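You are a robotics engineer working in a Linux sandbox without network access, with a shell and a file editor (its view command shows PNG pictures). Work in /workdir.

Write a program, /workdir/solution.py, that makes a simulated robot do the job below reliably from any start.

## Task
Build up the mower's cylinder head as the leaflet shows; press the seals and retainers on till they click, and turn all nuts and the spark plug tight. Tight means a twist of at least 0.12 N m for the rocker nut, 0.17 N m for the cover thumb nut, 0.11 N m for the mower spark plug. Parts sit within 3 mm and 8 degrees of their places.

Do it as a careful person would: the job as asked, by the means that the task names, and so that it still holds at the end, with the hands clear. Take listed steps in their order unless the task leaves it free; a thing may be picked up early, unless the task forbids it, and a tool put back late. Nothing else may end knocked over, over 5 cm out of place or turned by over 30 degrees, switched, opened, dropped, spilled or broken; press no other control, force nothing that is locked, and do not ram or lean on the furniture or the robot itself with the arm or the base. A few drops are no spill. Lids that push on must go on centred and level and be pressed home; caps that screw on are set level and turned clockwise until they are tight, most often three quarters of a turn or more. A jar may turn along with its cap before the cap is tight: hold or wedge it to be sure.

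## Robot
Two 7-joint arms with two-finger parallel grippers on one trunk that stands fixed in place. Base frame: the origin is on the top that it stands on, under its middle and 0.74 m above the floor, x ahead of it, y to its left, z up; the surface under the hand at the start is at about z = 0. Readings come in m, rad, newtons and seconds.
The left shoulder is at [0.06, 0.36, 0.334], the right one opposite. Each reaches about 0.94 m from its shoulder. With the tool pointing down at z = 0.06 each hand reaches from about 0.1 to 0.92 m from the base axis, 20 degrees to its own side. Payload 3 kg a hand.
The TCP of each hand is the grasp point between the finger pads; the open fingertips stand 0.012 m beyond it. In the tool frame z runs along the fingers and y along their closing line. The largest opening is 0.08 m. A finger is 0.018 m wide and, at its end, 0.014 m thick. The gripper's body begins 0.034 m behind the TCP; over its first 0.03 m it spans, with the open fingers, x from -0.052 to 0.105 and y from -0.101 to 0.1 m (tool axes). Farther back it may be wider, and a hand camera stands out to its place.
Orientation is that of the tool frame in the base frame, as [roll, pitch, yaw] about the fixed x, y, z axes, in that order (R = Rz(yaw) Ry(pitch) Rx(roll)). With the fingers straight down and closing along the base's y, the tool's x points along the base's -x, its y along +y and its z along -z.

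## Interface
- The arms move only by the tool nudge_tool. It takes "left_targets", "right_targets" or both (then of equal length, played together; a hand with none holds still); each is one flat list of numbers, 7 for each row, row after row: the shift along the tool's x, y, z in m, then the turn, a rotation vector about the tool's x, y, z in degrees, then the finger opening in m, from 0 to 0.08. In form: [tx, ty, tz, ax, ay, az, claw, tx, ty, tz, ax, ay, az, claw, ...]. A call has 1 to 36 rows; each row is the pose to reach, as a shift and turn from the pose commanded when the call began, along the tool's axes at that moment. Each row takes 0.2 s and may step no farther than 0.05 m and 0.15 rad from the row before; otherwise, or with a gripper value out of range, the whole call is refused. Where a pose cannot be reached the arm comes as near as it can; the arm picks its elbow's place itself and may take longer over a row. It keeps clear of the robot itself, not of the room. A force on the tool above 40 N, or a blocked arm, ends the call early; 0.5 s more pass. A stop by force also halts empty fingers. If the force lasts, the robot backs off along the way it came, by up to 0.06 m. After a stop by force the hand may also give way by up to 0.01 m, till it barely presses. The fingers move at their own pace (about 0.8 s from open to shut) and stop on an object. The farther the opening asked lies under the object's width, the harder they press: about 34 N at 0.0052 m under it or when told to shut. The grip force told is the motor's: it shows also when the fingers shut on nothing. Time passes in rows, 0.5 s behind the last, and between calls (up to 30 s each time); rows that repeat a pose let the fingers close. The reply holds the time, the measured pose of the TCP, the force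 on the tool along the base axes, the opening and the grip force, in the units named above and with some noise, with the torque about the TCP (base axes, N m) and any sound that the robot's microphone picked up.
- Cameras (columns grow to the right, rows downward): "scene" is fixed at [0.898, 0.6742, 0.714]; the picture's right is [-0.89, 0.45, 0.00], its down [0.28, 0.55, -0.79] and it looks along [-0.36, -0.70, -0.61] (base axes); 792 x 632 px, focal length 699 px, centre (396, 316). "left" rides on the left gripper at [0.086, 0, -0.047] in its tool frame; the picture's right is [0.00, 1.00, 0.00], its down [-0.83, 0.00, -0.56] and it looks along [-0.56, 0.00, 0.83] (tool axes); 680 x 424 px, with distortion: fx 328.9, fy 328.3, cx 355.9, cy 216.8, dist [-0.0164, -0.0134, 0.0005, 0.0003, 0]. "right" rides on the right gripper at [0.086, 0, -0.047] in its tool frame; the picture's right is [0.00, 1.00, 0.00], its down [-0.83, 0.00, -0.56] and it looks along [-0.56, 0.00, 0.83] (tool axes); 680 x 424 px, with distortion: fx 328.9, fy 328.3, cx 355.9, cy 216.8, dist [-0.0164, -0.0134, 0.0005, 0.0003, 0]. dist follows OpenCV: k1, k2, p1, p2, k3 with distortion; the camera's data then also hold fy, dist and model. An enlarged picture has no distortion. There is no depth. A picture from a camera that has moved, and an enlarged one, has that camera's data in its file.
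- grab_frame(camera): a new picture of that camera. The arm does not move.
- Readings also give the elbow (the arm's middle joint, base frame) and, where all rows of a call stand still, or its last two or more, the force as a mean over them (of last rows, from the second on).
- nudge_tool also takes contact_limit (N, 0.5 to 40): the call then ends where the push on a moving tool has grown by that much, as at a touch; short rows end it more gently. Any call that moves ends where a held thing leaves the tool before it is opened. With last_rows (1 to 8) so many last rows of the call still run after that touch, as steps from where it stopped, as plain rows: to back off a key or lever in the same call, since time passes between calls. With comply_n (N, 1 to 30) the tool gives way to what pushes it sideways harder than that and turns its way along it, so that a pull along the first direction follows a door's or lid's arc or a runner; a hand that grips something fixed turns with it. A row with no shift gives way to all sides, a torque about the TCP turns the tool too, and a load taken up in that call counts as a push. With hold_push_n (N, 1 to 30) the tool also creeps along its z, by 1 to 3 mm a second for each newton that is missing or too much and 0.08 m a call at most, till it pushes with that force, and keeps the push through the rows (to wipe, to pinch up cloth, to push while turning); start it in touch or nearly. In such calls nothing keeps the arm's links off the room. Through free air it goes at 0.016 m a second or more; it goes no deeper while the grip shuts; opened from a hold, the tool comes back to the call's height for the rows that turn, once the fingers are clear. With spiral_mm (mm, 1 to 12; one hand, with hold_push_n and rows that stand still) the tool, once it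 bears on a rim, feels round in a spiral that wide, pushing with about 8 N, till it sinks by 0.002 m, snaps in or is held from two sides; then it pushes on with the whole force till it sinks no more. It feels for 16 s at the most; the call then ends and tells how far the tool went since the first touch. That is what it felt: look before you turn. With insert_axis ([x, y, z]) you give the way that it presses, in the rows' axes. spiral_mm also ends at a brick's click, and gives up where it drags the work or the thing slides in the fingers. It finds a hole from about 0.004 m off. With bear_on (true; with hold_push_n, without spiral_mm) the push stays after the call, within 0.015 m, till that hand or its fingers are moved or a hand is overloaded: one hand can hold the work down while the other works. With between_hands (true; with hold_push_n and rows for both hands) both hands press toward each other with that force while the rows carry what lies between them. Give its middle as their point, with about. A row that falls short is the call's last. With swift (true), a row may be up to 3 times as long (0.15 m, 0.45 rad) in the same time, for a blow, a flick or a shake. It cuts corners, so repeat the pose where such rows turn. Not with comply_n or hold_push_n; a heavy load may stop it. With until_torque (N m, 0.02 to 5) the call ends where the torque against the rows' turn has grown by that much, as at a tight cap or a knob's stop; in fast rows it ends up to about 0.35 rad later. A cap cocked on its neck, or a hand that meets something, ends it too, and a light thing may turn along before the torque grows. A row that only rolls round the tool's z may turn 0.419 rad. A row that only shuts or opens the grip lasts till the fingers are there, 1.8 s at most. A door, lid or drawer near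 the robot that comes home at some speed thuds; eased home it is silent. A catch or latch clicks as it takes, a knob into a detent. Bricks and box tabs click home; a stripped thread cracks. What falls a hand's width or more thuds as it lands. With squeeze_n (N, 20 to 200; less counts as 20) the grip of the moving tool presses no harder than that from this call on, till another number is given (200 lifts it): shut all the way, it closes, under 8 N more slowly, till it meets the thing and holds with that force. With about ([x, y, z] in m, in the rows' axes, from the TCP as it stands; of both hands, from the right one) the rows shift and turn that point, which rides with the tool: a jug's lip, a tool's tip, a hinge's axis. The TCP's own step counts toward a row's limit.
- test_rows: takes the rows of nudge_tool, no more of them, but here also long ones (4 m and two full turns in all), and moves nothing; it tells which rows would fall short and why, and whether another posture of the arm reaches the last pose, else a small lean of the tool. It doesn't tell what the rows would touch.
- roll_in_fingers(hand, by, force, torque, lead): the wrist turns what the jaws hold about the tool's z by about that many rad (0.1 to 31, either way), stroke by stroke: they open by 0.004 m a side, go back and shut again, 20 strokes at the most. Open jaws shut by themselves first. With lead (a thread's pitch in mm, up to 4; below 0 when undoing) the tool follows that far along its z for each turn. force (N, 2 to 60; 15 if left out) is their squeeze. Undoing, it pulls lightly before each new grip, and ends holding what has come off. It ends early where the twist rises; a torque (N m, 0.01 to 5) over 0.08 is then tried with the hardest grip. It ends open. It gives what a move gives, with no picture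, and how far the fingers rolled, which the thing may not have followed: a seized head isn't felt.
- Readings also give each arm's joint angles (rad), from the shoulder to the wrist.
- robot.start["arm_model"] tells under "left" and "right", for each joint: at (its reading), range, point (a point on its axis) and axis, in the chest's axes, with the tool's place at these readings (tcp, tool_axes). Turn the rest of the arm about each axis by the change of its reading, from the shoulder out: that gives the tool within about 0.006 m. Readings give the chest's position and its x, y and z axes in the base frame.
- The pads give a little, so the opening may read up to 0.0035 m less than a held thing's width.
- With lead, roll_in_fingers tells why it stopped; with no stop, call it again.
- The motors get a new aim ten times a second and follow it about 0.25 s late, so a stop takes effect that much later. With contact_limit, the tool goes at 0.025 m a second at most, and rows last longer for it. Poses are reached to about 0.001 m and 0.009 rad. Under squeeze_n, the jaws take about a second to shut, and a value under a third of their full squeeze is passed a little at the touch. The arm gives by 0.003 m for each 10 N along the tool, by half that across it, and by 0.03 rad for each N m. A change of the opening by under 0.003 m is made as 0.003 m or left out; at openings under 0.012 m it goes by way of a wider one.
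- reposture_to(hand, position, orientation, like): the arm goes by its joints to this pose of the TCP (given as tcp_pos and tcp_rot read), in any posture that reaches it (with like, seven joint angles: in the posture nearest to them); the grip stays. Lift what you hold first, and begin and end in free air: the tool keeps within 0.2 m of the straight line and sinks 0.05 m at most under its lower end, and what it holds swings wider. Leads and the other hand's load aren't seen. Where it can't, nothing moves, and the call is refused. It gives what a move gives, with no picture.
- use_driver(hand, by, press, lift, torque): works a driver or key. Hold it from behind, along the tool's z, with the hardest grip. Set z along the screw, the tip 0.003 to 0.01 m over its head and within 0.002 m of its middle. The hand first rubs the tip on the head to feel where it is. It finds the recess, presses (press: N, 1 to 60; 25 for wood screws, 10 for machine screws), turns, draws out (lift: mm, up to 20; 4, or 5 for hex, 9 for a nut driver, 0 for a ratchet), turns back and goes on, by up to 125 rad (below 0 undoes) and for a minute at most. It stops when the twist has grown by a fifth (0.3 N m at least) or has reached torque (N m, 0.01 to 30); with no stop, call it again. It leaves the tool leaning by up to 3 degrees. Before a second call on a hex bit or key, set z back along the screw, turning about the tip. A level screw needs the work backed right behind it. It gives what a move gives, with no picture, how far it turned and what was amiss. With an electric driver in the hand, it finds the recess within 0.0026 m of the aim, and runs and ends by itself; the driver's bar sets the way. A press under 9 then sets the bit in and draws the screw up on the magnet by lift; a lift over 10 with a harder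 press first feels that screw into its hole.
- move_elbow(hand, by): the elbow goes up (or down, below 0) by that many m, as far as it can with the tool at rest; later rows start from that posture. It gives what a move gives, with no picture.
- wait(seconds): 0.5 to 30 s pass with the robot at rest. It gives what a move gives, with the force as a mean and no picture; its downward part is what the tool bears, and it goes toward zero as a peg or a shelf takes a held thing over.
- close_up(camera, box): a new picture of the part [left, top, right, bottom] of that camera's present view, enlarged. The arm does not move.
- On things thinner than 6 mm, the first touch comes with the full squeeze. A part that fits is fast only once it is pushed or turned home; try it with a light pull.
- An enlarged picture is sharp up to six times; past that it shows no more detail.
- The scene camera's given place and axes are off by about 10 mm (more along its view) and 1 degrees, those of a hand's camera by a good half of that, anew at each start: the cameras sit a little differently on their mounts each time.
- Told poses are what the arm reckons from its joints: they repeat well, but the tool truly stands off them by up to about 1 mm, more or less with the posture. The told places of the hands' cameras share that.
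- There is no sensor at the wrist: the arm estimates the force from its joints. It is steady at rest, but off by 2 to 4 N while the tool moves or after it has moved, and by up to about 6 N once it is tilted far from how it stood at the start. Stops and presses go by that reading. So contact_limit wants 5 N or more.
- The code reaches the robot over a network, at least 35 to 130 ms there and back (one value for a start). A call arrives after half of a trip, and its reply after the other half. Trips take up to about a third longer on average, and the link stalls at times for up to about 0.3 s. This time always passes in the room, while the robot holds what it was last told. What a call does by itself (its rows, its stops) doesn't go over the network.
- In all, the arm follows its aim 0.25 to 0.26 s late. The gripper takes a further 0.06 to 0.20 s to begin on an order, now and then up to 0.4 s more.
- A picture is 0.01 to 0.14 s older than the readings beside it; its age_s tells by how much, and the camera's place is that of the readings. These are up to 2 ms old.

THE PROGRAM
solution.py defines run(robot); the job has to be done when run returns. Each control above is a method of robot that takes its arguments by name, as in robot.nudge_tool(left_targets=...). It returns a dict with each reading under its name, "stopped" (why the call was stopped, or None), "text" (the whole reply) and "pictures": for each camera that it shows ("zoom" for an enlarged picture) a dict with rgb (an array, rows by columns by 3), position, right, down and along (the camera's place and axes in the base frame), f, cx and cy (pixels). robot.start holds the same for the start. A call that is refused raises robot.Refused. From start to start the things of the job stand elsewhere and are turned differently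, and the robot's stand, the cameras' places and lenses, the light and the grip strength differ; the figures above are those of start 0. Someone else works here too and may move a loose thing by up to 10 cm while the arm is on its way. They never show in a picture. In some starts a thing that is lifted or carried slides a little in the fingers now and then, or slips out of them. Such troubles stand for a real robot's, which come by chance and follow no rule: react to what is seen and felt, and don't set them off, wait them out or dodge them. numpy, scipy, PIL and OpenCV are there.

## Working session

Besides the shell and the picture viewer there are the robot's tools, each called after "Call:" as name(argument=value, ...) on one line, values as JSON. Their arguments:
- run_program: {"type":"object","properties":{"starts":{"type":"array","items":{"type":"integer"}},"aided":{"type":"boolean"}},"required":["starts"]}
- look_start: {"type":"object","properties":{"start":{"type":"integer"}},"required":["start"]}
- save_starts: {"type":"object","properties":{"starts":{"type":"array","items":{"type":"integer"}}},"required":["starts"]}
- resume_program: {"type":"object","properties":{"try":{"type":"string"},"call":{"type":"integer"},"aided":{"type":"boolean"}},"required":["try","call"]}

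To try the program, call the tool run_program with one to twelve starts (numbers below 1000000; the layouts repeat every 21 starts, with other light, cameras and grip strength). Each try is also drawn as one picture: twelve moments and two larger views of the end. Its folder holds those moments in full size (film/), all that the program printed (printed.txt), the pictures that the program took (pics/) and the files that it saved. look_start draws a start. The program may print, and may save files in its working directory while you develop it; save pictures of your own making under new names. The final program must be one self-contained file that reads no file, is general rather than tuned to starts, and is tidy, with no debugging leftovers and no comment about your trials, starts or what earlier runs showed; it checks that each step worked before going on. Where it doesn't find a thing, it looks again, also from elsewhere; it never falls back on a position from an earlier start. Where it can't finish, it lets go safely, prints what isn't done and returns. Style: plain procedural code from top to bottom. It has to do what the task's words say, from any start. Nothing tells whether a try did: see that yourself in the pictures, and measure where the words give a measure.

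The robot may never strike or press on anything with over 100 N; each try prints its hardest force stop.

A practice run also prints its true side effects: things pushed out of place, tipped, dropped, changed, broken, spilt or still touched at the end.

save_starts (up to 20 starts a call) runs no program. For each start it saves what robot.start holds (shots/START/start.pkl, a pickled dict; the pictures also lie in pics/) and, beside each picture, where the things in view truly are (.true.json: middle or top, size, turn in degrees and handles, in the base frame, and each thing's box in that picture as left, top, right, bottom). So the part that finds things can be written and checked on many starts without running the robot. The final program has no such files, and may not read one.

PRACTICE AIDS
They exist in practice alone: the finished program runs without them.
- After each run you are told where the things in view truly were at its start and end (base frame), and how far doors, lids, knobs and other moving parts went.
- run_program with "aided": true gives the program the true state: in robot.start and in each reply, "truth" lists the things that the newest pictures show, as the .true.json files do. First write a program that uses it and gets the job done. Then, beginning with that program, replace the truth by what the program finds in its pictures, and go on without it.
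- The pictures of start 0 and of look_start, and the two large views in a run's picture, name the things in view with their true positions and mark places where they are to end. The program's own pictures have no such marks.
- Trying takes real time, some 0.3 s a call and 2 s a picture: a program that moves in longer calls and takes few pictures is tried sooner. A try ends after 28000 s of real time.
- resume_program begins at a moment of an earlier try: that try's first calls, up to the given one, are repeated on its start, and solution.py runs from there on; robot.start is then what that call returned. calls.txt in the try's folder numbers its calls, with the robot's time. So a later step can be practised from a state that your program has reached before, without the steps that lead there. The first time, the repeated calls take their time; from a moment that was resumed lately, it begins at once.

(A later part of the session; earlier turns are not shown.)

```bash
cd /workdir && cat src/d_survey.py src/e_fallen.py
```

```text
# ---------------------------------------------------------------- finding things

# How things look from above: colour, the height of their foot over the table, the turns to try.
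LOOKS = {
    'head': ('grey', DECK, range(-40, 41, 5)),
    'cover': ('neutral', 0, range(-90, 90, 10)),
    'gasket': ('warm', 16, range(-90, 90, 10)),
    'rack': ('warm', 0, range(-90, 90, 10)),
    'plate': ('warm', 0, range(-90, 90, 15)),
    'rocker': ('red', 0, range(-180, 180, 15)),
    'spring': ('blue', 0, [0]),
    'retainer': ('warm', 0, [0]),
    'thumb nut': ('neutral', 0, [0]),
    'rocker nut': ('neutral', 0, [0]),
    'seal': ('green', 0, [0]),
}
ROUND = ('spring', 'retainer', 'thumb nut', 'rocker nut', 'seal')
SOCKETS = [('pushrod', -49.5, 8), ('pushrod', -8.7, 8), ('plug', 44.3, 26)]  # along the rack, and foot height


def begin(robot):
    state.clear()
    state.update(robot.start, robot=robot, things=[], fitted=[], fixed=[], head={}, sockets=set(SOCKETS),
                 homes={}, fallen=set(), lost=None, load=None, clicked=False, table_tint={})
    state['lens'] = {hand: robot.start['pictures'][hand] for hand in HANDS}
    state['opening'] = {hand: min(80, width(hand)) for hand in HANDS}
    state['told mount'] = {hand: inv(tcp(hand)) @ camera_pose(state['lens'][hand]) for hand in HANDS}
    state['mount'] = dict(state['told mount'])


def aim(hand, target, distance, yaw, tilt):
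    """The tool pose from which the camera looks at a point."""
    turned = tool(yaw=yaw, tilt=tilt)
    return pose(*(target - apply(turned @ state['mount'][hand], [0, 0, distance]))) @ turned


def look_down(hand, x, y, height, tilt=28):
    """Brings the camera over a spot, or as near to it as the arm reaches."""
    turned = tool(tilt=tilt)
    goal = pose(*([x, y, height] - place_of(turned @ state['mount'][hand]))) @ turned
    outward = (place_of(goal) - shoulder(hand))[:2]
    for _ in range(40):
        if stretch(hand, goal) > 660 or not reachable(hand, goal):
            goal = pose(*((-10 if stretch(hand, goal) > 500 else 10) * outward / norm(outward))) @ goal
    travel(hand, goal, 80, height=min(230, goal[2, 3]))
    raise_elbow(hand)


def table_height(hand):
    return state['head'][hand][2, 3] - DECK if hand in state['head'] else 0.0


def tints(shot):
    """Red against green, green against blue and brightness of each pixel, less those of the table."""
    red, green, blue = np.moveaxis(np.log(shot['smooth'] + 4), 2, 0)
    tint = np.dstack([red - green, green - blue, (red + green + blue) / 3])
    if shot['wide']:
        pixels = project(shot, np.mgrid[330:680:6, -480:480:6, 0:1].reshape(3, -1).T).round().astype(int)
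        pixels = pixels[(pixels >= 0).all(1) & (pixels < tint.shape[1::-1]).all(1)]
        if len(pixels) > 300:
            state['table_tint'][shot['hand']] = np.median(tint[pixels[:, 1], pixels[:, 0]], 0)
    return tint - state['table_tint'][shot['hand']].astype(np.float32)


def colour_of(kind):
    return LOOKS[kind][0] if kind in LOOKS else 'neutral'


def coloured(shot, colour):
    """How surely each pixel is of a colour, from 0 to 1."""
    if colour in shot:
        return shot[colour]
    tint = shot['tint'] = shot['tint'] if 'tint' in shot else tints(shot)
    hue, spread, least, most = {'blue': (-127, 30, 0.4, 9), 'green': (160, 30, 0.25, 9), 'red': (0, 25, 0.3, 9),
                                'warm': (78, 30, 0.15, 9)}.get(colour, (-135, 35, 0.09, 0.4))
    strength = np.hypot(tint[..., 0], tint[..., 1])
    sure = np.abs(wrap(np.degrees(np.arctan2(tint[..., 1], tint[..., 0])) - hue)) < spread
    if colour == 'grey':
        sure &= tint[..., 2] > -0.2
    shot[colour] = (sure * (strength < most) * np.clip(2 * strength / least - 1.5, 0, 1)).astype(np.float32)
    return shot[colour]


def stencil(kind, turn, cell):
    """A filter that answers to a thing's upper face in its colour with another colour round it."""
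    points = apply(pose(yaw=turn), at_height(SHAPES[kind][0]['points'], 0))[:, :2] / cell
    half = int(np.abs(points).max() + 9 / cell) + 2
    face = np.zeros((2 * half + 1,) * 2, np.uint8)
    cv2.fillConvexPoly(face, ((points[:, ::-1] + half) * 16).round().astype(np.int32), 1, shift=4)
    away = cv2.distanceTransform(1 - face, cv2.DIST_L2, 3) * cell
    band = (away > 2.5) & (away < 8)
    return (face / face.sum() - band / band.sum()).astype(np.float32)


def candidates(shot, kind, reach):
    """Poses under the camera at which a picture has a patch like the thing, the best first."""
    colour, foot, turns = LOOKS[kind]
    foot += table_height(shot['hand'])
    face = SHAPES[kind][0]
    size = np.abs(face['points']).max()
    cell = 1.0 if size < 20 else 2.0 if size < 50 else 3.0
    steps = np.arange(-reach - size, reach + size, cell)
    xs, ys = place_of(eye_of(shot))[:2, None] + steps
    height = foot + (face['top'] if face['top'] - face['bottom'] < 20 else 0.7 * face['top'])
    spots = np.stack(np.meshgrid(xs, ys, [height], indexing='ij'), -1)[:, :, 0]
    patch = cv2.remap(coloured(shot, colour), project(shot, spots).astype(np.float32), None, cv2.INTER_LINEAR)
    answers = np.array([cv2.filter2D(patch, -1, stencil(kind, turn, cell)) for turn in turns])
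    score, found = answers.max(0), []
    while score.max() > 0.3 and len(found) < 12:
        i, j = np.unravel_index(score.argmax(), score.shape)
        if np.hypot(steps[i], steps[j]) < reach:
            found.append(pose(xs[i], ys[j], foot, turns[answers[:, i, j].argmax()]))
        cv2.circle(score, (int(j), int(i)), int(1.2 * size / cell), 0, -1)
    return found


def silhouette(shot, pieces, frame):
    """The pixels that some slabs of a thing cover."""
    mask = np.zeros(shot['rgb'].shape[:2], np.uint8)
    for piece in pieces:
        rims = np.vstack([at_height(piece['points'], piece[z]) for z in ('top', 'bottom')])
        pixels = np.clip(project(shot, apply(frame, rims)), -2000, 2000)
        cv2.fillConvexPoly(mask, cv2.convexHull((pixels * 16).astype(np.int32)), 1, shift=4)
    return mask


def colour_scores(shot, colours, kind, frame, span, pieces=None):
    """How well colours fill a thing, or its first pieces, and stay out of a band round it, for each shift."""
    span = int(span)
    body = silhouette(shot, solids(SHAPES[kind])[:pieces], frame)
    away = cv2.distanceTransform(1 - silhouette(shot, solids(SHAPES[kind]), frame), cv2.DIST_L2, 3)
    band = np.abs(away / pixel_scale(shot, frame) - 4) < 3
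    if not body.any() or not band.any():
        return np.zeros((2 * span + 1,) * 2)
    u, v, wide, high = cv2.boundingRect(band.astype(np.uint8) | body)
    kernel = (body / body.sum() - band / band.sum()).astype(np.float32)[v:v + high, u:u + wide]
    mask = np.pad(np.max([coloured(shot, colour) for colour in colours], 0), span)
    return cv2.matchTemplate(mask[v:v + high + 2 * span, u:u + wide + 2 * span], kernel, cv2.TM_CCORR)


def centre_on_colour(shot, kind, frame, search):
    shift, likeness = peak(colour_scores(shot, [colour_of(kind)], kind, frame, search * pixel_scale(shot, frame), 1))
    return shifted(shot, frame, shift), likeness


def in_view(shot, frame, things, itself=None):
    """Whether a picture has a free view of a small thing at a pose."""
    points = apply(frame, at_height(box(-9, 9, -9, 9), 14))
    pixels, eye = project(shot, points), place_of(eye_of(shot))
    blockers = [(fingers(shot['opening']), shot['tool'])]
    blockers += [(SHAPES[thing['kind']], thing['pose']) for thing in things if thing is not itself]
    return ((pixels > 12).all() and (pixels < np.array(shot['rgb'].shape[1::-1]) - 12).all()
            and not any(hidden(points, eye, shape, where).sum() > 1 for shape, where in blockers))


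def fixtures(hand):
    """The head with what is fitted to it, and the other things that stay where they are."""
    head = state['head'][hand]
    return ([dict(kind='head', pose=head)] + state['fixed']
            + [dict(kind=kind, pose=head @ seat) for kind, seat in state['fitted']])


def obstacles(hand, *apart):
    return [thing for thing in fixtures(hand) + state['things'] if not any(thing is other for other in apart)]


def distance(one, other):
    return norm(place_of(one['pose'])[:2] - place_of(other['pose'])[:2])


def room(frame, things):
    """How far the middle of a thing's foot is from other things."""
    return clearance(place_of(frame)[None] + [0, 0, 2], things)


def recognise(shot, kind, guess, others):
    """The thing that a picture from above shows near a guess, with a measure of how sure that is."""
    turns = range(-12, 13, 4) if len(LOOKS[kind][2]) > 1 else [0]
    search = max(18, np.abs(SHAPES[kind][0]['points']).max() / 2)
    frame, likeness = max((centre_on_colour(shot, kind, guess @ pose(yaw=turn), search) for turn in turns),
                          key=lambda entry: entry[1])
    frame, match = fit([shot], kind, frame, (1.5, 1.5, 0, 0, 0, 3 * (len(turns) > 1)), others=others)
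    if kind == 'rack':
        plug = pose(0, *SOCKETS[-1][1:])
        frame = max((frame, frame @ pose(yaw=180)), key=lambda rack: np.sum(
            (1 - coloured(shot, 'warm')) * silhouette(shot, SHAPES['plug'][:1], rack @ plug)))
    return dict(kind=kind, pose=frame, sure=likeness * match)


def belongings(thing):
    """What goes with a thing: the rack's load and the gasket's board."""
    if thing['kind'] == 'rack':
        return [dict(kind=socket[0], pose=thing['pose'] @ pose(0, *socket[1:]), socket=socket)
                for socket in sorted(state['sockets'])]
    if thing['kind'] == 'gasket':
        return [dict(kind='board', pose=raised(thing['pose'], -LOOKS['gasket'][1]))]
    return []


def scan(shots):
    """Renews the list of standing things wherever the pictures look down on the table."""
    fixed = fixtures(shots[0]['hand'])
    things, pool = [thing for thing in state['things'] if thing.get('stray')], []
    for thing in (thing for thing in state['things'] if thing['kind'] in LOOKS and not thing.get('stray')):
        views = [shot for shot in shots if in_view(shot, thing['pose'], fixed + state['things'], thing)]
        faces = [coloured(shot, LOOKS[thing['kind']][0])[silhouette(shot, SHAPES[thing['kind']][:1], thing['pose']) > 0]
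                 for shot in views]
        if not views or max(face.mean() for face in faces) > 0.3:
            pool.append(dict(thing, sure=min(thing['sure'], 0.5)))
    for kinds in (('cover', 'gasket', 'rack'), ('plate', 'rocker'), ROUND):
        known = fixed + things
        rivals = [thing for thing in pool if thing['kind'] in kinds]
        for shot in shots:
            for kind in (kind for kind in kinds if kind in state['wanted'] or kind == 'rack'):
                for guess in candidates(shot, kind, 0.62 * eye_of(shot)[2, 3]):
                    if guess[0, 3] < 720 and in_view(shot, guess, known) and room(guess, known) > 0:
                        rivals.append(recognise(shot, kind, guess, known))
        for thing in sorted(rivals, key=lambda rival: -rival['sure']):
            if thing['sure'] > 0.33 and room(thing['pose'], fixed + things) > 5:
                things += [thing] + belongings(thing)
    state['things'] = things
    note('scan', ' '.join('%s(%.0f,%.0f)' % (t['kind'], *t['pose'][:2, 3]) for t in things))  #dev


def find_head():
    """Looks down from high up until the head is seen. Gives its pose and that picture."""
    for x, y in ((430, 0), (480, 150), (480, -100)):
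        look_down('left', x, y, 500, 32)
        shot = picture('left')
        fits = [fit([shot], 'head', guess, (8, 8, 8, 0, 0, 4), 8) for guess in candidates(shot, 'head', 260)[:2]]
        head, match = max(fits, key=lambda entry: entry[1], default=(None, 0))
        note('head', match)  #dev
        if match > 0.55:
            return raised(head, DECK - head[2, 3]), shot
    raise Trouble('the cylinder head is not to be seen')


def calibrate(hand, head):
    """Views the head from all round, to learn where it is for this arm and how the camera sits."""
    marks = apply(head, np.vstack([at_height(HEXAGON, 0) * 1.25, [(110, 0, -25)], at_height(box(-30, 0, -30, 30), 50)]))
    shots = []
    for reach, yaw, tilt in ((260, 0, 34), (185, 0, 0), (190, 45, 10), (185, -50, 3), (230, -100, 20), (185, -150, 5)):
        travel(hand, aim(hand, place_of(head) + [10, 0, 0], reach, yaw * SIDE[hand], tilt), 80, height=200)
        act('wait', seconds=0.5)
        shots.append(picture(hand, marks))
    for search in (15, 3):
        head, match = fit(shots, 'head', head, (10, 10, 5, 0, 0, 3), search, mount_spread=(5, 5, 5, 0.7, 0.7, 0.7))
    note('calibrated', hand, head[:3, 3], yaw_of(head), match)  #dev
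    if match < 0.6:
        state['mount'][hand] = state['told mount'][hand]
        return False
    state['head'][hand] = head
    return True


def find_leaflet(shot):
    """The leaflet stands behind the head, leaning back."""
    foot = state['head']['left'] @ pose(-120, 0, -DECK)
    foot[1, 3] = 0
    frame = best_yaw(shot, 'leaflet', foot @ pose(pitch=63), range(-16, 17, 2), 90)
    frame = fit([shot], 'leaflet', frame, (40, 40, 0, 0, 0, 0), 90, pivot=foot)[0]
    frame = fit([shot], 'leaflet', frame, (5, 5, 0, 0, 2, 2), pivot=pose(*place_of(frame), yaw_of(frame)))[0]
    note('leaflet', frame[:3, 3], yaw_of(frame), fit([shot], 'leaflet', frame, (0.1, 0, 0, 0, 0, 0))[1])  #dev
    return dict(kind='leaflet', pose=frame)


def overview(hand, shift=0):
    """Pictures of one arm's half of the table."""
    use(hand)
    shots = []
    for x, y in ((380, 290), (540, 230)):
        look_down(hand, x + abs(shift) / 2, state['head'][hand][1, 3] + (y + shift) * SIDE[hand], 440)
        shots.append(picture(hand))
    return shots


def survey():
    """Measures the head with both arms and lists the things on the table."""
    use('left')
    head, first = find_head()
    shots = []
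    for hand in ('right', 'left'):
        use(hand)
        if not any(calibrate(hand, head) for _ in range(2)):
            raise Trouble('the head could not be measured with the %s camera' % hand)
        shots += overview(hand)
    state['fixed'].append(find_leaflet(first))
    scan(shots)
# ---------------------------------------------------------------- parts that have fallen

# rolls: the turns about its x axis at which a part may come to rest. hold: the height on it at which
# it is taken to stand it up again. tips: the lean from which it falls over. also: a second colour.
# lifts: how high it may lie, borne by the board's ribs. least: the share of its outline that must match.
FALLS = {
    'seal': dict(rolls=(0, 90, 180), hold=6, tips=50, also='neutral'),
    'spring': dict(rolls=(0, 90), hold=19, tips=39),
    'retainer': dict(rolls=(0, 90, 180), hold=7, tips=75),
    'plate': dict(rolls=(0, 155), hold=1.4, tips=85),
    'pushrod': dict(rolls=(90, 78), hold=80, tips=0),
    'rocker': dict(rolls=(0, 90, -90, 180), hold=10.5, tips=35),
    'rocker nut': dict(rolls=(0, 90, 180), hold=9, tips=40),
    'gasket': dict(rolls=(0,), lifts=(0, 8, 16), least=0.7),
    'cover': dict(rolls=(0,), lifts=(0, 8), least=0.6),
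    'thumb nut': dict(rolls=(0, 85, 180), hold=26, tips=25, also='warm'),
    'plug': dict(rolls=(90,), hold=50, tips=0),
}
LARGE = ('gasket', 'cover')  # these look the same after half a turn
OTHER_END = {'spring': pose(z=30, roll=180), 'pushrod': pose(z=94, roll=180)}  # alike at both ends
TABLE = slab(box(-215, 275, -585, 585), 0.1, -1, 0, flat=True)  # measured from the head


def toppled(thing):
    return thing['pose'][2, 2] < 0.85


def colours_of(kind):
    return {colour_of(kind), FALLS[kind].get('also', colour_of(kind))}


def resting(kind, frame):
    """A part turned as in a pose, with its middle over the origin and its lowest point level with it."""
    points = apply(frame, SKINS[kind])
    return pose(*-(points.min(0) + points.max(0))[:2] / 2, -points[:, 2].min()) @ frame


def bare_faces(shot, things):
    """For each pixel the height of the flat face that it should show, or nan at and near all else."""
    pieces = [(piece, thing['pose']) for thing in things for piece in SHAPES[thing['kind']]]
    pieces.sort(key=lambda entry: entry[1][2, 3] + entry[0]['top'])
    heights = np.full(shot['rgb'].shape[:2], np.nan)
    border = np.ones((9, 9), np.uint8)
    for piece, frame in [(TABLE, raised(state['head'][shot['hand']], -DECK))] + pieces:
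        face = dict(piece, bottom=piece['top'])
        heights[cv2.dilate(silhouette(shot, [face if 'bottom' not in piece else piece], frame), border) > 0] = np.nan
        if piece.get('flat'):
            heights[cv2.erode(silhouette(shot, [face], frame), border) > 0] = frame[2, 3] + piece['top']
    heights[cv2.dilate(silhouette(shot, fingers(shot['opening']), shot['tool']), border, iterations=3) > 0] = np.nan
    return heights


def strays(shot, kind, things):
    """Spots where a picture has something on a face that should be bare, each with its promise."""
    heights = bare_faces(shot, things)
    edges = (np.abs(edge_field(shot)) > 0.62) & ~np.isnan(heights)
    colour = cv2.dilate(coloured(shot, colour_of(kind)), np.ones((3, 3)))
    count, labels = cv2.connectedComponents(cv2.dilate(edges.astype(np.uint8), np.ones((5, 5))))
    lens = np.array([[shot['f'], 0, shot['cx']], [0, shot['fy'], shot['cy']], [0, 0, 1]])
    eye, found = eye_of(shot), []
    for label in range(1, count):
        patch = edges & (labels == label)
        if patch.sum() > 20:
            pixel = np.argwhere(patch).mean(0)[None, None, ::-1] + 0.5
            ray = eye[:3, :3] @ [*cv2.undistortPoints(pixel, lens, np.array(shot['dist'])).ravel(), 1]
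            floor = np.median(heights[patch])
            spot = place_of(eye) + ray * (floor + 7 - eye[2, 3]) / ray[2] - [0, 0, 7]
            found.append(((colour[patch].mean() + 0.2) * min(patch.sum(), 100), spot))
    return found


def attitudes(shot, kind, spot, search):
    """For each way that a part may lie, the poses near a spot that best suit a picture from above."""
    guesses = []
    for roll, lift in product(FALLS[kind]['rolls'], FALLS[kind].get('lifts', [0])):
        lying = raised(resting(kind, pose(roll=roll)), lift)
        step = 360 if kind in ROUND and roll % 180 == 0 else 4 if kind in LARGE + ('pushrod',) else 10
        rated = []
        for yaw in range(0, 180 if kind in LARGE else 360, step):
            frame = pose(*spot, yaw) @ lying
            points, along, weights = outline(shot, kind, frame)
            span = search * pixel_scale(shot, frame)
            shift, score = peak(edge_scores(shot, *drawn(shot, frame, points, along), weights, span)
                                + colour_scores(shot, colours_of(kind), kind, frame, span))
            rated.append((score, yaw, shifted(shot, frame, shift)))
        for _ in range(2):
            if rated:
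                _, yaw, frame = max(rated, key=lambda entry: entry[:2])
                guesses.append(frame)
                rated = [entry for entry in rated if abs(wrap(entry[1] - yaw)) > 40]
    return guesses


def side_views(hand, spot):
    """Two tool poses from which the camera has a slanting view of a spot."""
    things, target, views = obstacles(hand), spot[None] + [0, 0, 8], []
    options = [aim(hand, spot, 330, yaw, 0) for yaw in range(-180, 180, 20)]
    for view in sorted(options, key=lambda view: abs(wrist_roll(hand, view))):
        eye = place_of(view @ state['mount'][hand])
        if (len(views) < 2 and reachable(hand, view) and clearance(apply(view, PALM), things) > 25
                and all(abs(wrap(yaw_of(view) - yaw_of(other))) > 70 for other in views)
                and not any(hidden(target, eye, SHAPES[t['kind']], t['pose'])[0] for t in fixtures(hand))):
            views.append(view)
    return views


def rate(shots, kind, guess, floor):
    """Fits one way that a part may lie. It scores by the length of edge and the colour that bear it out."""
    leeway = 1 if kind in ROUND and abs(guess[2, 2]) > 0.9 else 6
    spread = (2, 2, 0.3 * leeway, leeway, leeway / 3, 6 * (leeway > 1))
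    others = [thing for thing in obstacles(shots[0]['hand']) if thing['kind'] != kind]
    frame, match = fit(shots, kind, guess, spread, 2, middle_of(kind, guess), others)
    length = sum(outline(shot, kind, frame, others)[2].sum() for shot in shots)
    face = silhouette(shots[0], SHAPES[kind][:1], frame) > 0
    colour = (coloured(shots[0], colour_of(kind)) * face).sum() / (face.sum() + 1)
    afloat = apply(frame, SKINS[kind])[:, 2].min() - floor
    merit = match + 0.5 * min(colour, 0.7) - 0.8 - 0.05 * np.clip(abs(afloat) - 1.2, 0, 3)
    if match < FALLS[kind].get('least', 0):
        merit = min(merit, 0)
    note('  rate', angle_between(frame, pose()), match, colour, afloat, length, merit * length)  #dev
    return merit * length, dict(kind=kind, pose=raised(frame, -min(afloat, 1)), shot=shots[0], spread=spread,
                                floor=floor + afloat * (afloat > 2.5), stray=True)


def examine(hand, kind, spot):
    """Finds out from three sides how a part lies at a spot. Gives it, or None if it is not there."""
    size = norm(SKINS[kind] - SKINS[kind].mean(0), axis=1).max()
    search = 10 + 0.4 * size
    if kind in LARGE:
        search, spot = size, np.array([*spot[:2], table_height(hand)])
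    region = spot + np.vstack([at_height(box(-1, 1, -1, 1), z) for z in (0, 0.4)]) * (size + search)
    use(hand)
    look_down(hand, *spot[:2], 330)
    shots = [picture(hand, region)]
    guesses = attitudes(shots[0], kind, spot, search)
    for view in side_views(hand, spot):
        travel(hand, view, 80, view[2, 3])
        shots.append(picture(hand, region))
    for shot in shots: seen('examine', shot, kind, pose(*spot), 0, obstacles(hand), pose(*spot), [state['robot'].truth(kind, True)] if shot is shots[0] else '')  #dev
    rated = [rate(shots, kind, guess, spot[2]) for guess in guesses]
    score, best = max(rated, key=lambda entry: entry[0])
    note('examined', kind, score, place_of(middle_of(kind, best['pose'])), angle_between(best['pose'], pose()))  #dev
    return best if score > 0 else None


def search_for(kind, shots, known):
    """Examines what the pictures show besides the known things, until it proves to be a fallen part."""
    spots = [entry for shot in shots for entry in strays(shot, kind, fixtures(shot['hand']) + known)]
    for shot in shots: seen('search', shot, kind, pose(), 0, fixtures(shot['hand']) + known, pose(), len(spots))  #dev
    tried = []
    for _, spot in sorted(spots, key=lambda entry: -entry[0]):
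        if len(tried) < 4 and all(norm(spot - other) > 25 for other in tried):
            tried.append(spot)
            thing = examine(hand_at(spot), kind, spot)
            if thing:
                state['things'] = [other for other in state['things']
                                   if other['kind'] not in FALLS or distance(other, thing) > 12] + [thing]
                return True
    return False
```

```bash
cd /workdir && cat src/f_fetch.py
```

```text
# ---------------------------------------------------------------- taking parts

# grip: height of the TCP over the part's foot. width: what the jaws read on it. The others are heights
# of the foot over the deck: where it can first touch, where the hand gets it, and where it belongs.
PARTS = {
    'seal': dict(grip=14, width=13.6, entry=44, rest=8, seat=6),
    'spring': dict(grip=30, width=23.6, entry=44, rest=2, seat=0),
    'retainer': dict(grip=14.5, width=23.3, entry=44, rest=28.5, seat=27),
    'plate': dict(grip=22, width=5.2, entry=61, rest=9.5, seat=0),
    'pushrod': dict(grip=87, width=5.3, entry=3, rest=-49.5, seat=-50.5),
    'rocker': dict(grip=14, width=20.6, entry=61, rest=39, seat=39),
    'rocker nut': dict(grip=14, width=16.7, entry=61, rest=60, seat=54),
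    'gasket': dict(grip=12.5, width=10.9, entry=20, rest=23, seat=0),
    'cover': dict(grip=93, width=25.2, entry=69, rest=4, seat=4),
    'thumb nut': dict(grip=32, width=21.5, entry=17, rest=15, seat=8),
    'plug': dict(grip=48, width=12, entry=-24.6, rest=-29.3, seat=-35.3),
}
TURNED = ('plate', 'rocker', 'gasket', 'cover')  # parts whose turn about the vertical matters
PLUG_TILT = 35  # the hand leans away from the cover while it holds the plug
TILTS = {'pushrod': (0, 10, 20, 30, 40), 'cover': (0, 8, 16, 24), 'plug': (PLUG_TILT, PLUG_TILT + 8)}


def grips(kind, awkward):
    """Tool poses in a part's frame, each with a cost. Awkward ones only serve to move it aside."""
    height = PARTS[kind]['grip']
    yaws = (0, 180) if kind in ('plate', 'rocker') else range(-180, 180, 10)
    if kind == 'gasket':
        return [(tool(54 * strip, along, height - 12 - lean / 8, 90 * s, lean=-lean * strip * s) @ pose(z=-12),
                 abs(along) / 4 + 2 * (strip != s) + lean)
                for strip in BOTH for s in BOTH for along in (0, 12, -12, 24, -24) for lean in (0, 5, 10, 15, 25)]
    if awkward:
        return [(tool(z=max(height, 16) - 7 + rise, yaw=yaw, tilt=tilt) @ pose(aside, 0, -7),
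                 abs(tilt) / 8 + abs(aside) + rise)
                for yaw in yaws for tilt in (0, 15, -15, 30, -30, 45) for aside in (0, 4, -4) for rise in (0, 2, 4)]
    if kind == 'plate':
        return [(tool(4, 0, height, yaw), 0) for yaw in yaws]  # off the middle, to pass the posts
    tilts = TILTS.get(kind, (0,))
    return [(tool(z=height, yaw=yaw, tilt=tilt), (tilt - tilts[0]) / 5 + (kind == 'cover') * abs(abs(yaw) - 90) / 20)
            for yaw in yaws for tilt in tilts]


def tilt_when_upright(held):
    """The tool's tilt at which a part that lies so in its frame would stand upright."""
    return np.degrees(np.arctan2(held[0, 2], -held[2, 2]))


def can_right(kind, grip):
    """Whether the jaws' line is an axis about which a part can be turned back onto its foot."""
    return abs(grip[2, 1]) < 0.2 and (kind not in TURNED or abs(grip[0, 1]) > 0.97)


def righting_grips(thing, awkward):
    """Tool poses in a toppled part's frame, each with a cost. The good ones can turn it a quarter turn."""
    kind, frame = thing['kind'], thing['pose']
    inverted = frame[2, 2] < -0.7
    heading = yaw_of(middle_of(kind, frame)) + 90 if inverted else np.degrees(np.arctan2(frame[1, 2], frame[0, 2]))
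    turns = range(0, 360, 15 if awkward or inverted and kind in ROUND else 180)
    found = []
    for end in (pose(), OTHER_END[kind]) if kind in OTHER_END else (pose(),):
        point = apply(frame @ end, [0, 0, FALLS[kind]['hold']])
        over = max(2.0, point[2] - thing['floor'] - 0.7)
        for tilt in (-28, -16, 0, 15, 30, 42, 50):
            sine, cosine = abs(np.sin(np.radians(tilt))), np.cos(np.radians(tilt))
            deep = np.clip((over - 9 * sine) / cosine, min(3, over / (sine + cosine)), 8)
            aside = np.sign(tilt) * max(0, 9 - (over - deep * cosine) / max(sine, 0.01))
            for turn in turns:
                grip = inv(frame) @ tool(*point, heading + turn, tilt) @ pose(aside, 0, deep - TIP)
                upright = tilt_when_upright(inv(grip) @ end)
                needed = wrap(upright - 90 * np.sign(upright) * inverted)
                short = abs(needed - np.clip(needed, -28, 52))
                if not can_right(kind, grip):
                    short = 50 + abs(tilt) / 4 + abs((turn + 45) % 90 - 45)
                if awkward or short < 24:
                    found.append((grip @ pose(y=span_between(kind, grip).mean()), short / 2))
    return found


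def span_between(kind, grip):
    """Where along the jaws' line a part begins and ends between the pads."""
    points = apply(inv(grip), SKINS[kind])
    between = points[(np.abs(points[:, 0]) < 12) & (points[:, 2] < TIP + 3), 1]
    return np.array([between.min(), between.max()])


def width_in(thing, grip):
    """What the jaws should read on a thing."""
    return np.ptp(span_between(thing['kind'], grip)) - 1 if toppled(thing) else PARTS[thing['kind']]['width']


def gripper_points(frame, opening):
    return apply(frame, np.vstack([skin(fingers(opening)), PALM]))


def gripper_room(hand, frame, opening, things, floor=0.0):
    """How far the open gripper and the wrist stay from things; nothing if they would be on the floor."""
    points = np.vstack([gripper_points(frame, opening), wrist_points(hand, frame)])
    points[:, 2] = np.where(points[:, 2] > floor + 0.3, np.maximum(points[:, 2], floor + 4), points[:, 2])
    return clearance(points, things) if points[:, 2].min() > min(floor, 0) + 0.3 else 0.0


def plan_grip(hand, thing, awkward=False, apart=()):
    """The best way to take a thing: the tool's pose in its frame and the opening, or None."""
    kind, frame = thing['kind'], thing['pose']
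    floor = thing.get('floor', min(0, frame[2, 3]))
    others = [other for other in obstacles(hand, thing, *apart)
              if distance(other, thing) < 320 or other['kind'] == 'leaflet']
    options = [(cost + abs(wrist_roll(hand, frame @ grip)) / 60, grip)
               for grip, cost in (righting_grips(thing, awkward) if toppled(thing) else grips(kind, awkward))
               if reachable(hand, frame @ grip) and width_in(thing, grip) < 71]
    best, least = None, np.inf
    for cost, grip in sorted(options, key=lambda option: option[0]):
        for margin, extra in ((13, 0), (7, 3)):
            if cost + extra < least:
                opening = min(80, width_in(thing, grip) + margin)
                gap = gripper_room(hand, frame @ grip, opening, others, floor)
                if gap > (1.5 if awkward else 2.5) and cost + extra + max(0, 9 - gap) < least:
                    best, least = (grip, opening), cost + extra + max(0, 9 - gap)
    return best


def within_reach(hand, thing, spare=0):
    return stretch(hand, tool(*place_of(thing['pose']) + [0, 0, PARTS[thing['kind']]['grip']])) < 690 - spare


def forget(thing):
    state['things'] = [other for other in state['things'] if other is not thing]
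    state['sockets'].discard(thing.get('socket'))


def lose(kind, frame):
    """Takes note that a part has gone astray near a pose."""
    state['lost'] = (kind, place_of(frame))
    state['fallen'].add(kind)


def look_again(hand, thing):
    """Examines a thing that may not be standing as it did at first."""
    forget(thing)
    spot = place_of(middle_of(thing['kind'], thing['pose']))
    thing = examine(hand, thing['kind'], np.array([*spot[:2], thing.get('floor', table_height(hand))]))
    state['things'] += [thing] if thing else []
    return thing


def look_at(hand, thing):
    """Looks at a thing from straight above. Gives it with its exact pose, or None if it is not there."""
    kind = thing['kind']
    if thing.get('stray'):
        return look_again(hand, thing)
    use(hand)
    look_down(hand, *place_of(thing['pose'])[:2] + [35 * ('socket' in thing), 0], 330)
    scan([picture(hand)])
    near = [other for other in state['things'] if other['kind'] == kind and distance(other, thing) < 30]
    if not near:
        return None
    thing = min(near, key=lambda other: distance(other, thing))
    shot = picture(hand, around(kind, thing['pose'], 12))
    spread = (2, 2, 0.3, *[1.5 * ('socket' in thing)] * 2, 8 if kind == 'plug' else 3 * (kind in TURNED))
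    fits = [fit([shot], kind, thing['pose'] @ pose(yaw=turn), spread, 6, others=obstacles(hand, thing))
            for turn in {'plate': (0, 180), 'rocker': (0, 180), 'plug': (0, 15, 30, 45)}.get(kind, (0,))]
    frame, match = max(fits, key=lambda entry: entry[1])
    seen('above', shot, kind, frame, match, obstacles(hand, thing), thing['pose'], [f[1] for f in fits])  #dev
    if 'socket' not in thing and (match < (0.85 if state['fallen'] else 0.38) or kind in state['fallen']):
        return look_again(hand, thing)
    if match < 0.5 and 'socket' in thing:
        forget(thing)
        return None
    thing.update(pose=frame, shot=shot, spread=spread)
    return thing


def carrying_height(kind):
    """A height of the TCP at which a part clears the head and all that is on it."""
    covered = any(fitted == 'cover' for fitted, _ in state['fitted'])
    return DECK + (101 if covered else 69) + PARTS[kind]['grip'] + 18


def gripping(hand, kind):
    return state['opening'][hand] == 0 and abs(width(hand) - (state['load'] or PARTS[kind])['width']) < 2.6


def check_grip(hand, kind):
    if not gripping(hand, kind):
        raise Trouble('the %s is not in the hand' % kind)


def close_on(hand, thing, goal):
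    """Lowers the open fingers round a part and shuts them. It is then the load."""
    kind, grip = thing['kind'], inv(thing['pose']) @ goal
    move(hand, raised(goal, 28))
    if feel(hand, goal, 8) and feel(hand, goal, 8) and not alike(tcp(hand), goal, 2, 2):
        raise Trouble('something is in the way of the %s' % kind)
    settle(hand, goal)
    if not alike(tcp(hand), goal, 2.5, 2):
        raise Trouble('the hand does not get down to the %s' % kind)
    jaws(hand, 0)
    note('shut', kind, width(hand), state[hand + '_grasp_force'], place_of(inv(goal) @ tcp(hand)))  #dev
    forget(thing)
    if (width(hand) < 3) if toppled(thing) else abs(width(hand) - PARTS[kind]['width']) > 2.6:
        lose(kind, thing['pose'])
        raise Trouble('the fingers did not close on the %s' % kind)
    held = inv(tcp(hand)) @ thing['pose']
    held[1, 3] = inv(grip)[1, 3]
    if kind in OTHER_END and grip[2, 3] < OTHER_END[kind][2, 3] / 2:
        held = held @ OTHER_END[kind]
    state['load'] = dict(kind=kind, hand=hand, held=held, origin=thing,
                         width=width(hand) if toppled(thing) else PARTS[kind]['width'])


def take(hand, thing, grip, opening):
    """Takes a thing that was just looked at and lifts it."""
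    kind, frame, others = thing['kind'], thing['pose'], obstacles(hand, thing)
    travel(hand, raised(frame @ grip, 50), opening, carrying_height('thumb nut'))
    shot = picture(hand, around(kind, frame, 10))
    if 'shot' in thing and not toppled(thing) and (in_view(shot, frame, others) or 'socket' in thing):
        there, match = fit([shot], kind, frame, thing['spread'], 4, others=others)
        seen('before', shot, kind, there, match, others, frame)  #dev
        if match < 0.35 or norm(place_of(there) - place_of(frame)) > (6 if 'socket' in thing else 4):
            if 'socket' in thing:
                forget(thing)
            raise Trouble('the %s is no longer where it was' % kind)
        if not thing.get('stray'):
            spread = np.add(thing['spread'], [0, 0, 1, 0, 0, 0])
            frame = thing['pose'] = fit([thing['shot'], shot], kind, frame, spread, 2, others=others)[0]
    if 'socket' in thing:
        state['homes'][kind] = thing
    close_on(hand, thing, frame @ grip)
    state['fixed'] += [other for other in state['things'] if other['kind'] == 'board' and kind == 'gasket']
    move(hand, raised(tcp(hand), 45), step=15)
    check_grip(hand, kind)
    if not toppled(thing):
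        look_in_hand()


def look_in_hand():
    """Looks how the load lies in the fingers, and takes note if it has moved in them."""
    kind, hand, held = (state['load'][key] for key in ('kind', 'hand', 'held'))
    check_grip(hand, kind)
    shot = picture(hand, around(kind, tcp(hand) @ held, 12))
    pivot, guess, others = shot['tool'] @ pose(z=6), shot['tool'] @ held, fixtures(hand)
    spread = np.array([0.5, 0.5, 1, 0.5, 1.5, 1.5 * (kind in TURNED or kind == 'plug')])
    starts = [raised(guess, -drop) for drop in (0, 3, 6, 9, 12)]
    starts += [pivot @ pose(roll=roll) @ inv(pivot) @ guess for roll in (5, -5, 10, -10) if kind == 'gasket']
    fits = [fit([shot], kind, start, spread, 2.5 if kind == 'pushrod' else 1.5, pivot, others) for start in starts]
    if max(match for _, match in fits) < 0.6:
        starts = [pivot @ pose(pitch=pitch) @ inv(pivot) @ guess for pitch in (0, 8, -8, 16, -16)]
        fits += [fit([shot], kind, start, spread * [3, 1, 4, 2, 2, 1], 8, pivot, others) for start in starts]
    frame, match = max(fits, key=lambda entry: (entry[1] + 0.06 * (entry is fits[0])
                                                - 0.003 * angle_between(entry[0], guess)))
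    seen('in hand', shot, kind, frame, match, others, guess, turn_of(inv(guess) @ frame))  #dev
    if match < 0.3:
        raise Trouble('the %s does not lie in the hand as it should' % kind)
    if kind == 'pushrod' or not alike(frame, guess, 2.2 if kind in ('spring', 'plug') else 1.3, 2.5):
        state['load']['held'] = inv(shot['tool']) @ frame


def stance():
    """The load over the origin, as upright as the hand gets it near the table, and how it will settle."""
    kind, held, origin = (state['load'][key] for key in ('kind', 'held', 'origin'))
    if not toppled(origin):
        return [pose(yaw=-yaw_of(inv(held)))] * 2
    if not can_right(kind, inv(held)):
        return [resting(kind, pose(yaw=-yaw_of(origin['pose'] @ inv(held))) @ origin['pose'])] * 2
    upright = tilt_when_upright(held)
    wanted = upright - 90 * np.sign(upright) * (kind in state['homes'])
    for tilt in np.linspace(np.clip(wanted, -45, 72), np.clip(wanted, -24, 46), 10):
        frame = resting(kind, tool(tilt=tilt) @ held)
        drop = max(0, 1.5 - gripper_points(frame @ inv(held), 40)[:, 2].min())
        if drop < 7:
            break
    settled = upright - 90 * np.sign(upright - tilt) * (abs(upright - tilt) > FALLS[kind]['tips'])
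    return raised(frame, drop), resting(kind, tool(tilt=settled) @ held)


def free_place(next_hand, blocked):
    """Where on the table to let go of the load, with room to take it again, and the thing it is then."""
    kind, hand, held = (state['load'][key] for key in ('kind', 'hand', 'held'))
    things, body, here = obstacles(hand), SKINS[kind], dict(pose=tcp(hand) @ held)
    loosed, settled = stance()
    spots = np.mgrid[380:606:25, -475:476:25].reshape(2, -1).T + [0, state['head'][hand][1, 3]]
    for x, y in sorted(spots, key=lambda spot: norm(spot - place_of(here['pose'])[:2])):
        for turn in (0, 45, -45, 90, -90, 135, -135, 180):
            place = pose(x, y, table_height(hand), yaw_of(tcp(hand)) + turn)
            thing = dict(kind=kind, pose=place @ settled, floor=place[2, 3], stray=True)
            goal = place @ loosed @ inv(held)
            if (blocked and distance(thing, blocked) < distance(here, blocked) + 45
                    or not within_reach(next_hand, thing, 20)
                    or clearance(apply(thing['pose'], body), things) < (30 if toppled(thing) else 25)):
                break
            if (reachable(hand, goal) and gripper_room(hand, raised(goal, 2), state['load']['width'] + 16, things) > 12
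                    and plan_grip(next_hand, thing)):
                return place @ loosed, thing
    raise Trouble('there is no free place for the %s' % kind)


def socket_place():
    """The load's pose in its socket, turned so that the hand has room, or None if it can't get it there."""
    kind, hand, held = (state['load'][key] for key in ('kind', 'hand', 'held'))
    if kind not in state['homes'] or not -53 < tilt_when_upright(held) < 77 or abs(held[1, 2]) > 0.2:
        return None
    foot, things = place_of(state['homes'][kind]['pose']), obstacles(hand)
    things = [thing for thing in things if thing.get('socket') != state['homes'][kind]['socket']]
    best, most = None, -np.inf
    for yaw in range(0, 360, 15):
        goal = pose(*foot, yaw) @ inv(held)
        gap = gripper_room(hand, goal, state['load']['width'] + 13, things) if reachable(hand, goal) else 0
        merit = min(gap, 12) - abs(wrist_roll(hand, goal)) / 30
        if gap > 1.5 and merit > most:
            best, most = pose(*foot, yaw), merit
    return best


def put_down(next_hand, blocked=None):
    """Stands the load back in its socket, or on the table away from the thing that it blocked."""
    kind, hand, held = (state['load'][key] for key in ('kind', 'hand', 'held'))
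    frame = socket_place()
    frame, thing = free_place(next_hand, blocked) if frame is None else (frame, state['homes'][kind])
    note('put down', kind, place_of(frame), angle_between(frame, pose()), tilt_when_upright(held), yaw_of(frame @ inv(held)))  #dev
    travel(hand, raised(frame, 38 if 'socket' in thing else 14) @ inv(held), height=carrying_height(kind) + 25)
    check_grip(hand, kind)
    if 'socket' in thing:
        lower(frame)
        state['sockets'].add(thing['socket'])
    else:
        feel(hand, raised(frame, -1) @ inv(held))
    release(13)
    state['offered'] = False
    move(hand, raised(tcp(hand), 60))
    state['things'] = [other for other in state['things'] if other.get('socket', 0) != thing.get('socket')] + [thing]


def lower(goal):
    """Lowers the load to a pose, feeling for the hole where it catches. Tells whether it got there."""
    kind, hand, held = (state['load'][key] for key in ('kind', 'hand', 'held'))
    for action in ('feel', 'feel', 'spiral', 'feel', 'spiral', 'feel'):
        if action == 'feel':
            feel(hand, raised(tcp(hand), goal[2, 3] - 2 - (tcp(hand) @ held)[2, 3]))
        else:
            play_rows(hand, [[0] * 7] * 3, hold_push_n=8, spiral_mm=3, insert_axis=(-tcp(hand)[2, :3]).tolist())
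        miss = place_of(tcp(hand) @ held) - place_of(goal)
        note('lowered', action, miss, state[hand + '_ft_force'])  #dev
        check_grip(hand, kind)
        if miss[2] < (3.3 if action == 'spiral' else 2.2):
            return True
        if norm(miss[:2]) > 2.8:
            break
    return False


def release(margin):
    load, state['load'] = state['load'], None
    jaws(load['hand'], min(80, load['width'] + margin))


def movers(thing, hand):
    """The parts that it helps to move if a hand can't take a thing well, the best first."""
    near = [other for other in state['things']
            if other is not thing and other['kind'] in PARTS and distance(other, thing) < 260]
    near.sort(key=lambda other: distance(other, thing))
    yield from (other for other in near if plan_grip(hand, thing, apart=[other]))
    yield thing
    yield from (other for other in near if plan_grip(hand, thing, True, [other]))


def make_room(thing, next_hand):
    """Moves a part to where a hand can take it well, or else a part that is in its way."""
    for mover in (mover for mover in movers(thing, next_hand) if 'socket' not in mover):
        for hand in sorted(HANDS, key=lambda hand: -SIDE[hand] * mover['pose'][1, 3]):
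            if plan_grip(hand, mover, True):
                note('make room', mover['kind'], hand)  #dev
                goal = (next_hand, None) if mover is thing else (hand, thing)
                mover = look_at(hand, mover)
                plan = mover and plan_grip(hand, mover, True)
                if plan:
                    take(hand, mover, *plan)
                    put_down(*goal)
                return
    raise Trouble('there is no way to get hold of the %s' % thing['kind'])


def find_lost():
    """Looks for a lost part in its socket, where it was seen last, and then all over the table."""
    (kind, spot), state['lost'] = state['lost'], None
    home, hand = state['homes'].get(kind), hand_at(spot)
    if home:
        state['sockets'].add(home['socket'])
        if look_at(hand_at(place_of(home['pose'])), home):
            return
        state['things'] = [thing for thing in state['things'] if thing.get('socket') != home['socket']]
        state['sockets'].discard(home['socket'])
    use(hand)
    look_down(hand, *spot[:2], 440)
    if not search_for(kind, [picture(hand)], state['things']):
        search_for(kind, overview(hand) + overview(other_hand(hand)), state['things'])


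def look_everywhere(hand, kind, shift):
    """Looks all over the table for a kind of part, standing or not."""
    shots = overview(other_hand(hand), shift) + overview(hand, shift)
    scan(shots)
    if not any(thing['kind'] == kind for thing in state['things']):
        search_for(kind, shots, [thing for thing in state['things'] if thing['kind'] not in ROUND or shift == 0])


def fetch(hand, kind):
    """Finds a part of a kind and takes it upright."""
    if state['lost']:
        find_lost()
    shifts = [0, -130, 130]
    for _ in range(14):
        known = [thing for thing in state['things'] if thing['kind'] == kind]
        if not known and not shifts:
            break
        if not known:
            look_everywhere(hand, kind, shifts.pop(0))
            continue
        known.sort(key=lambda thing: (not thing.get('stray'), plan_grip(hand, thing) is None,
                                      -SIDE[hand] * thing['pose'][1, 3]))
        thing = look_at(hand, known[0]) if within_reach(hand, known[0]) else known[0]
        if thing is None:
            continue
        plan = within_reach(hand, thing) and 'shot' in thing and plan_grip(hand, thing)
        if not plan:
            make_room(thing, hand)
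            continue
        note('plan', kind, yaw_of(thing['pose'] @ plan[0]), angle_between(tool(), thing['pose'] @ plan[0]), plan[1])  #dev
        take(hand, thing, *plan)
        if not toppled(thing):
            return
        put_down(hand)
    state['sockets'] |= {socket for socket in SOCKETS if socket[0] == kind}
    raise Missing('no %s is to be found' % kind)
```

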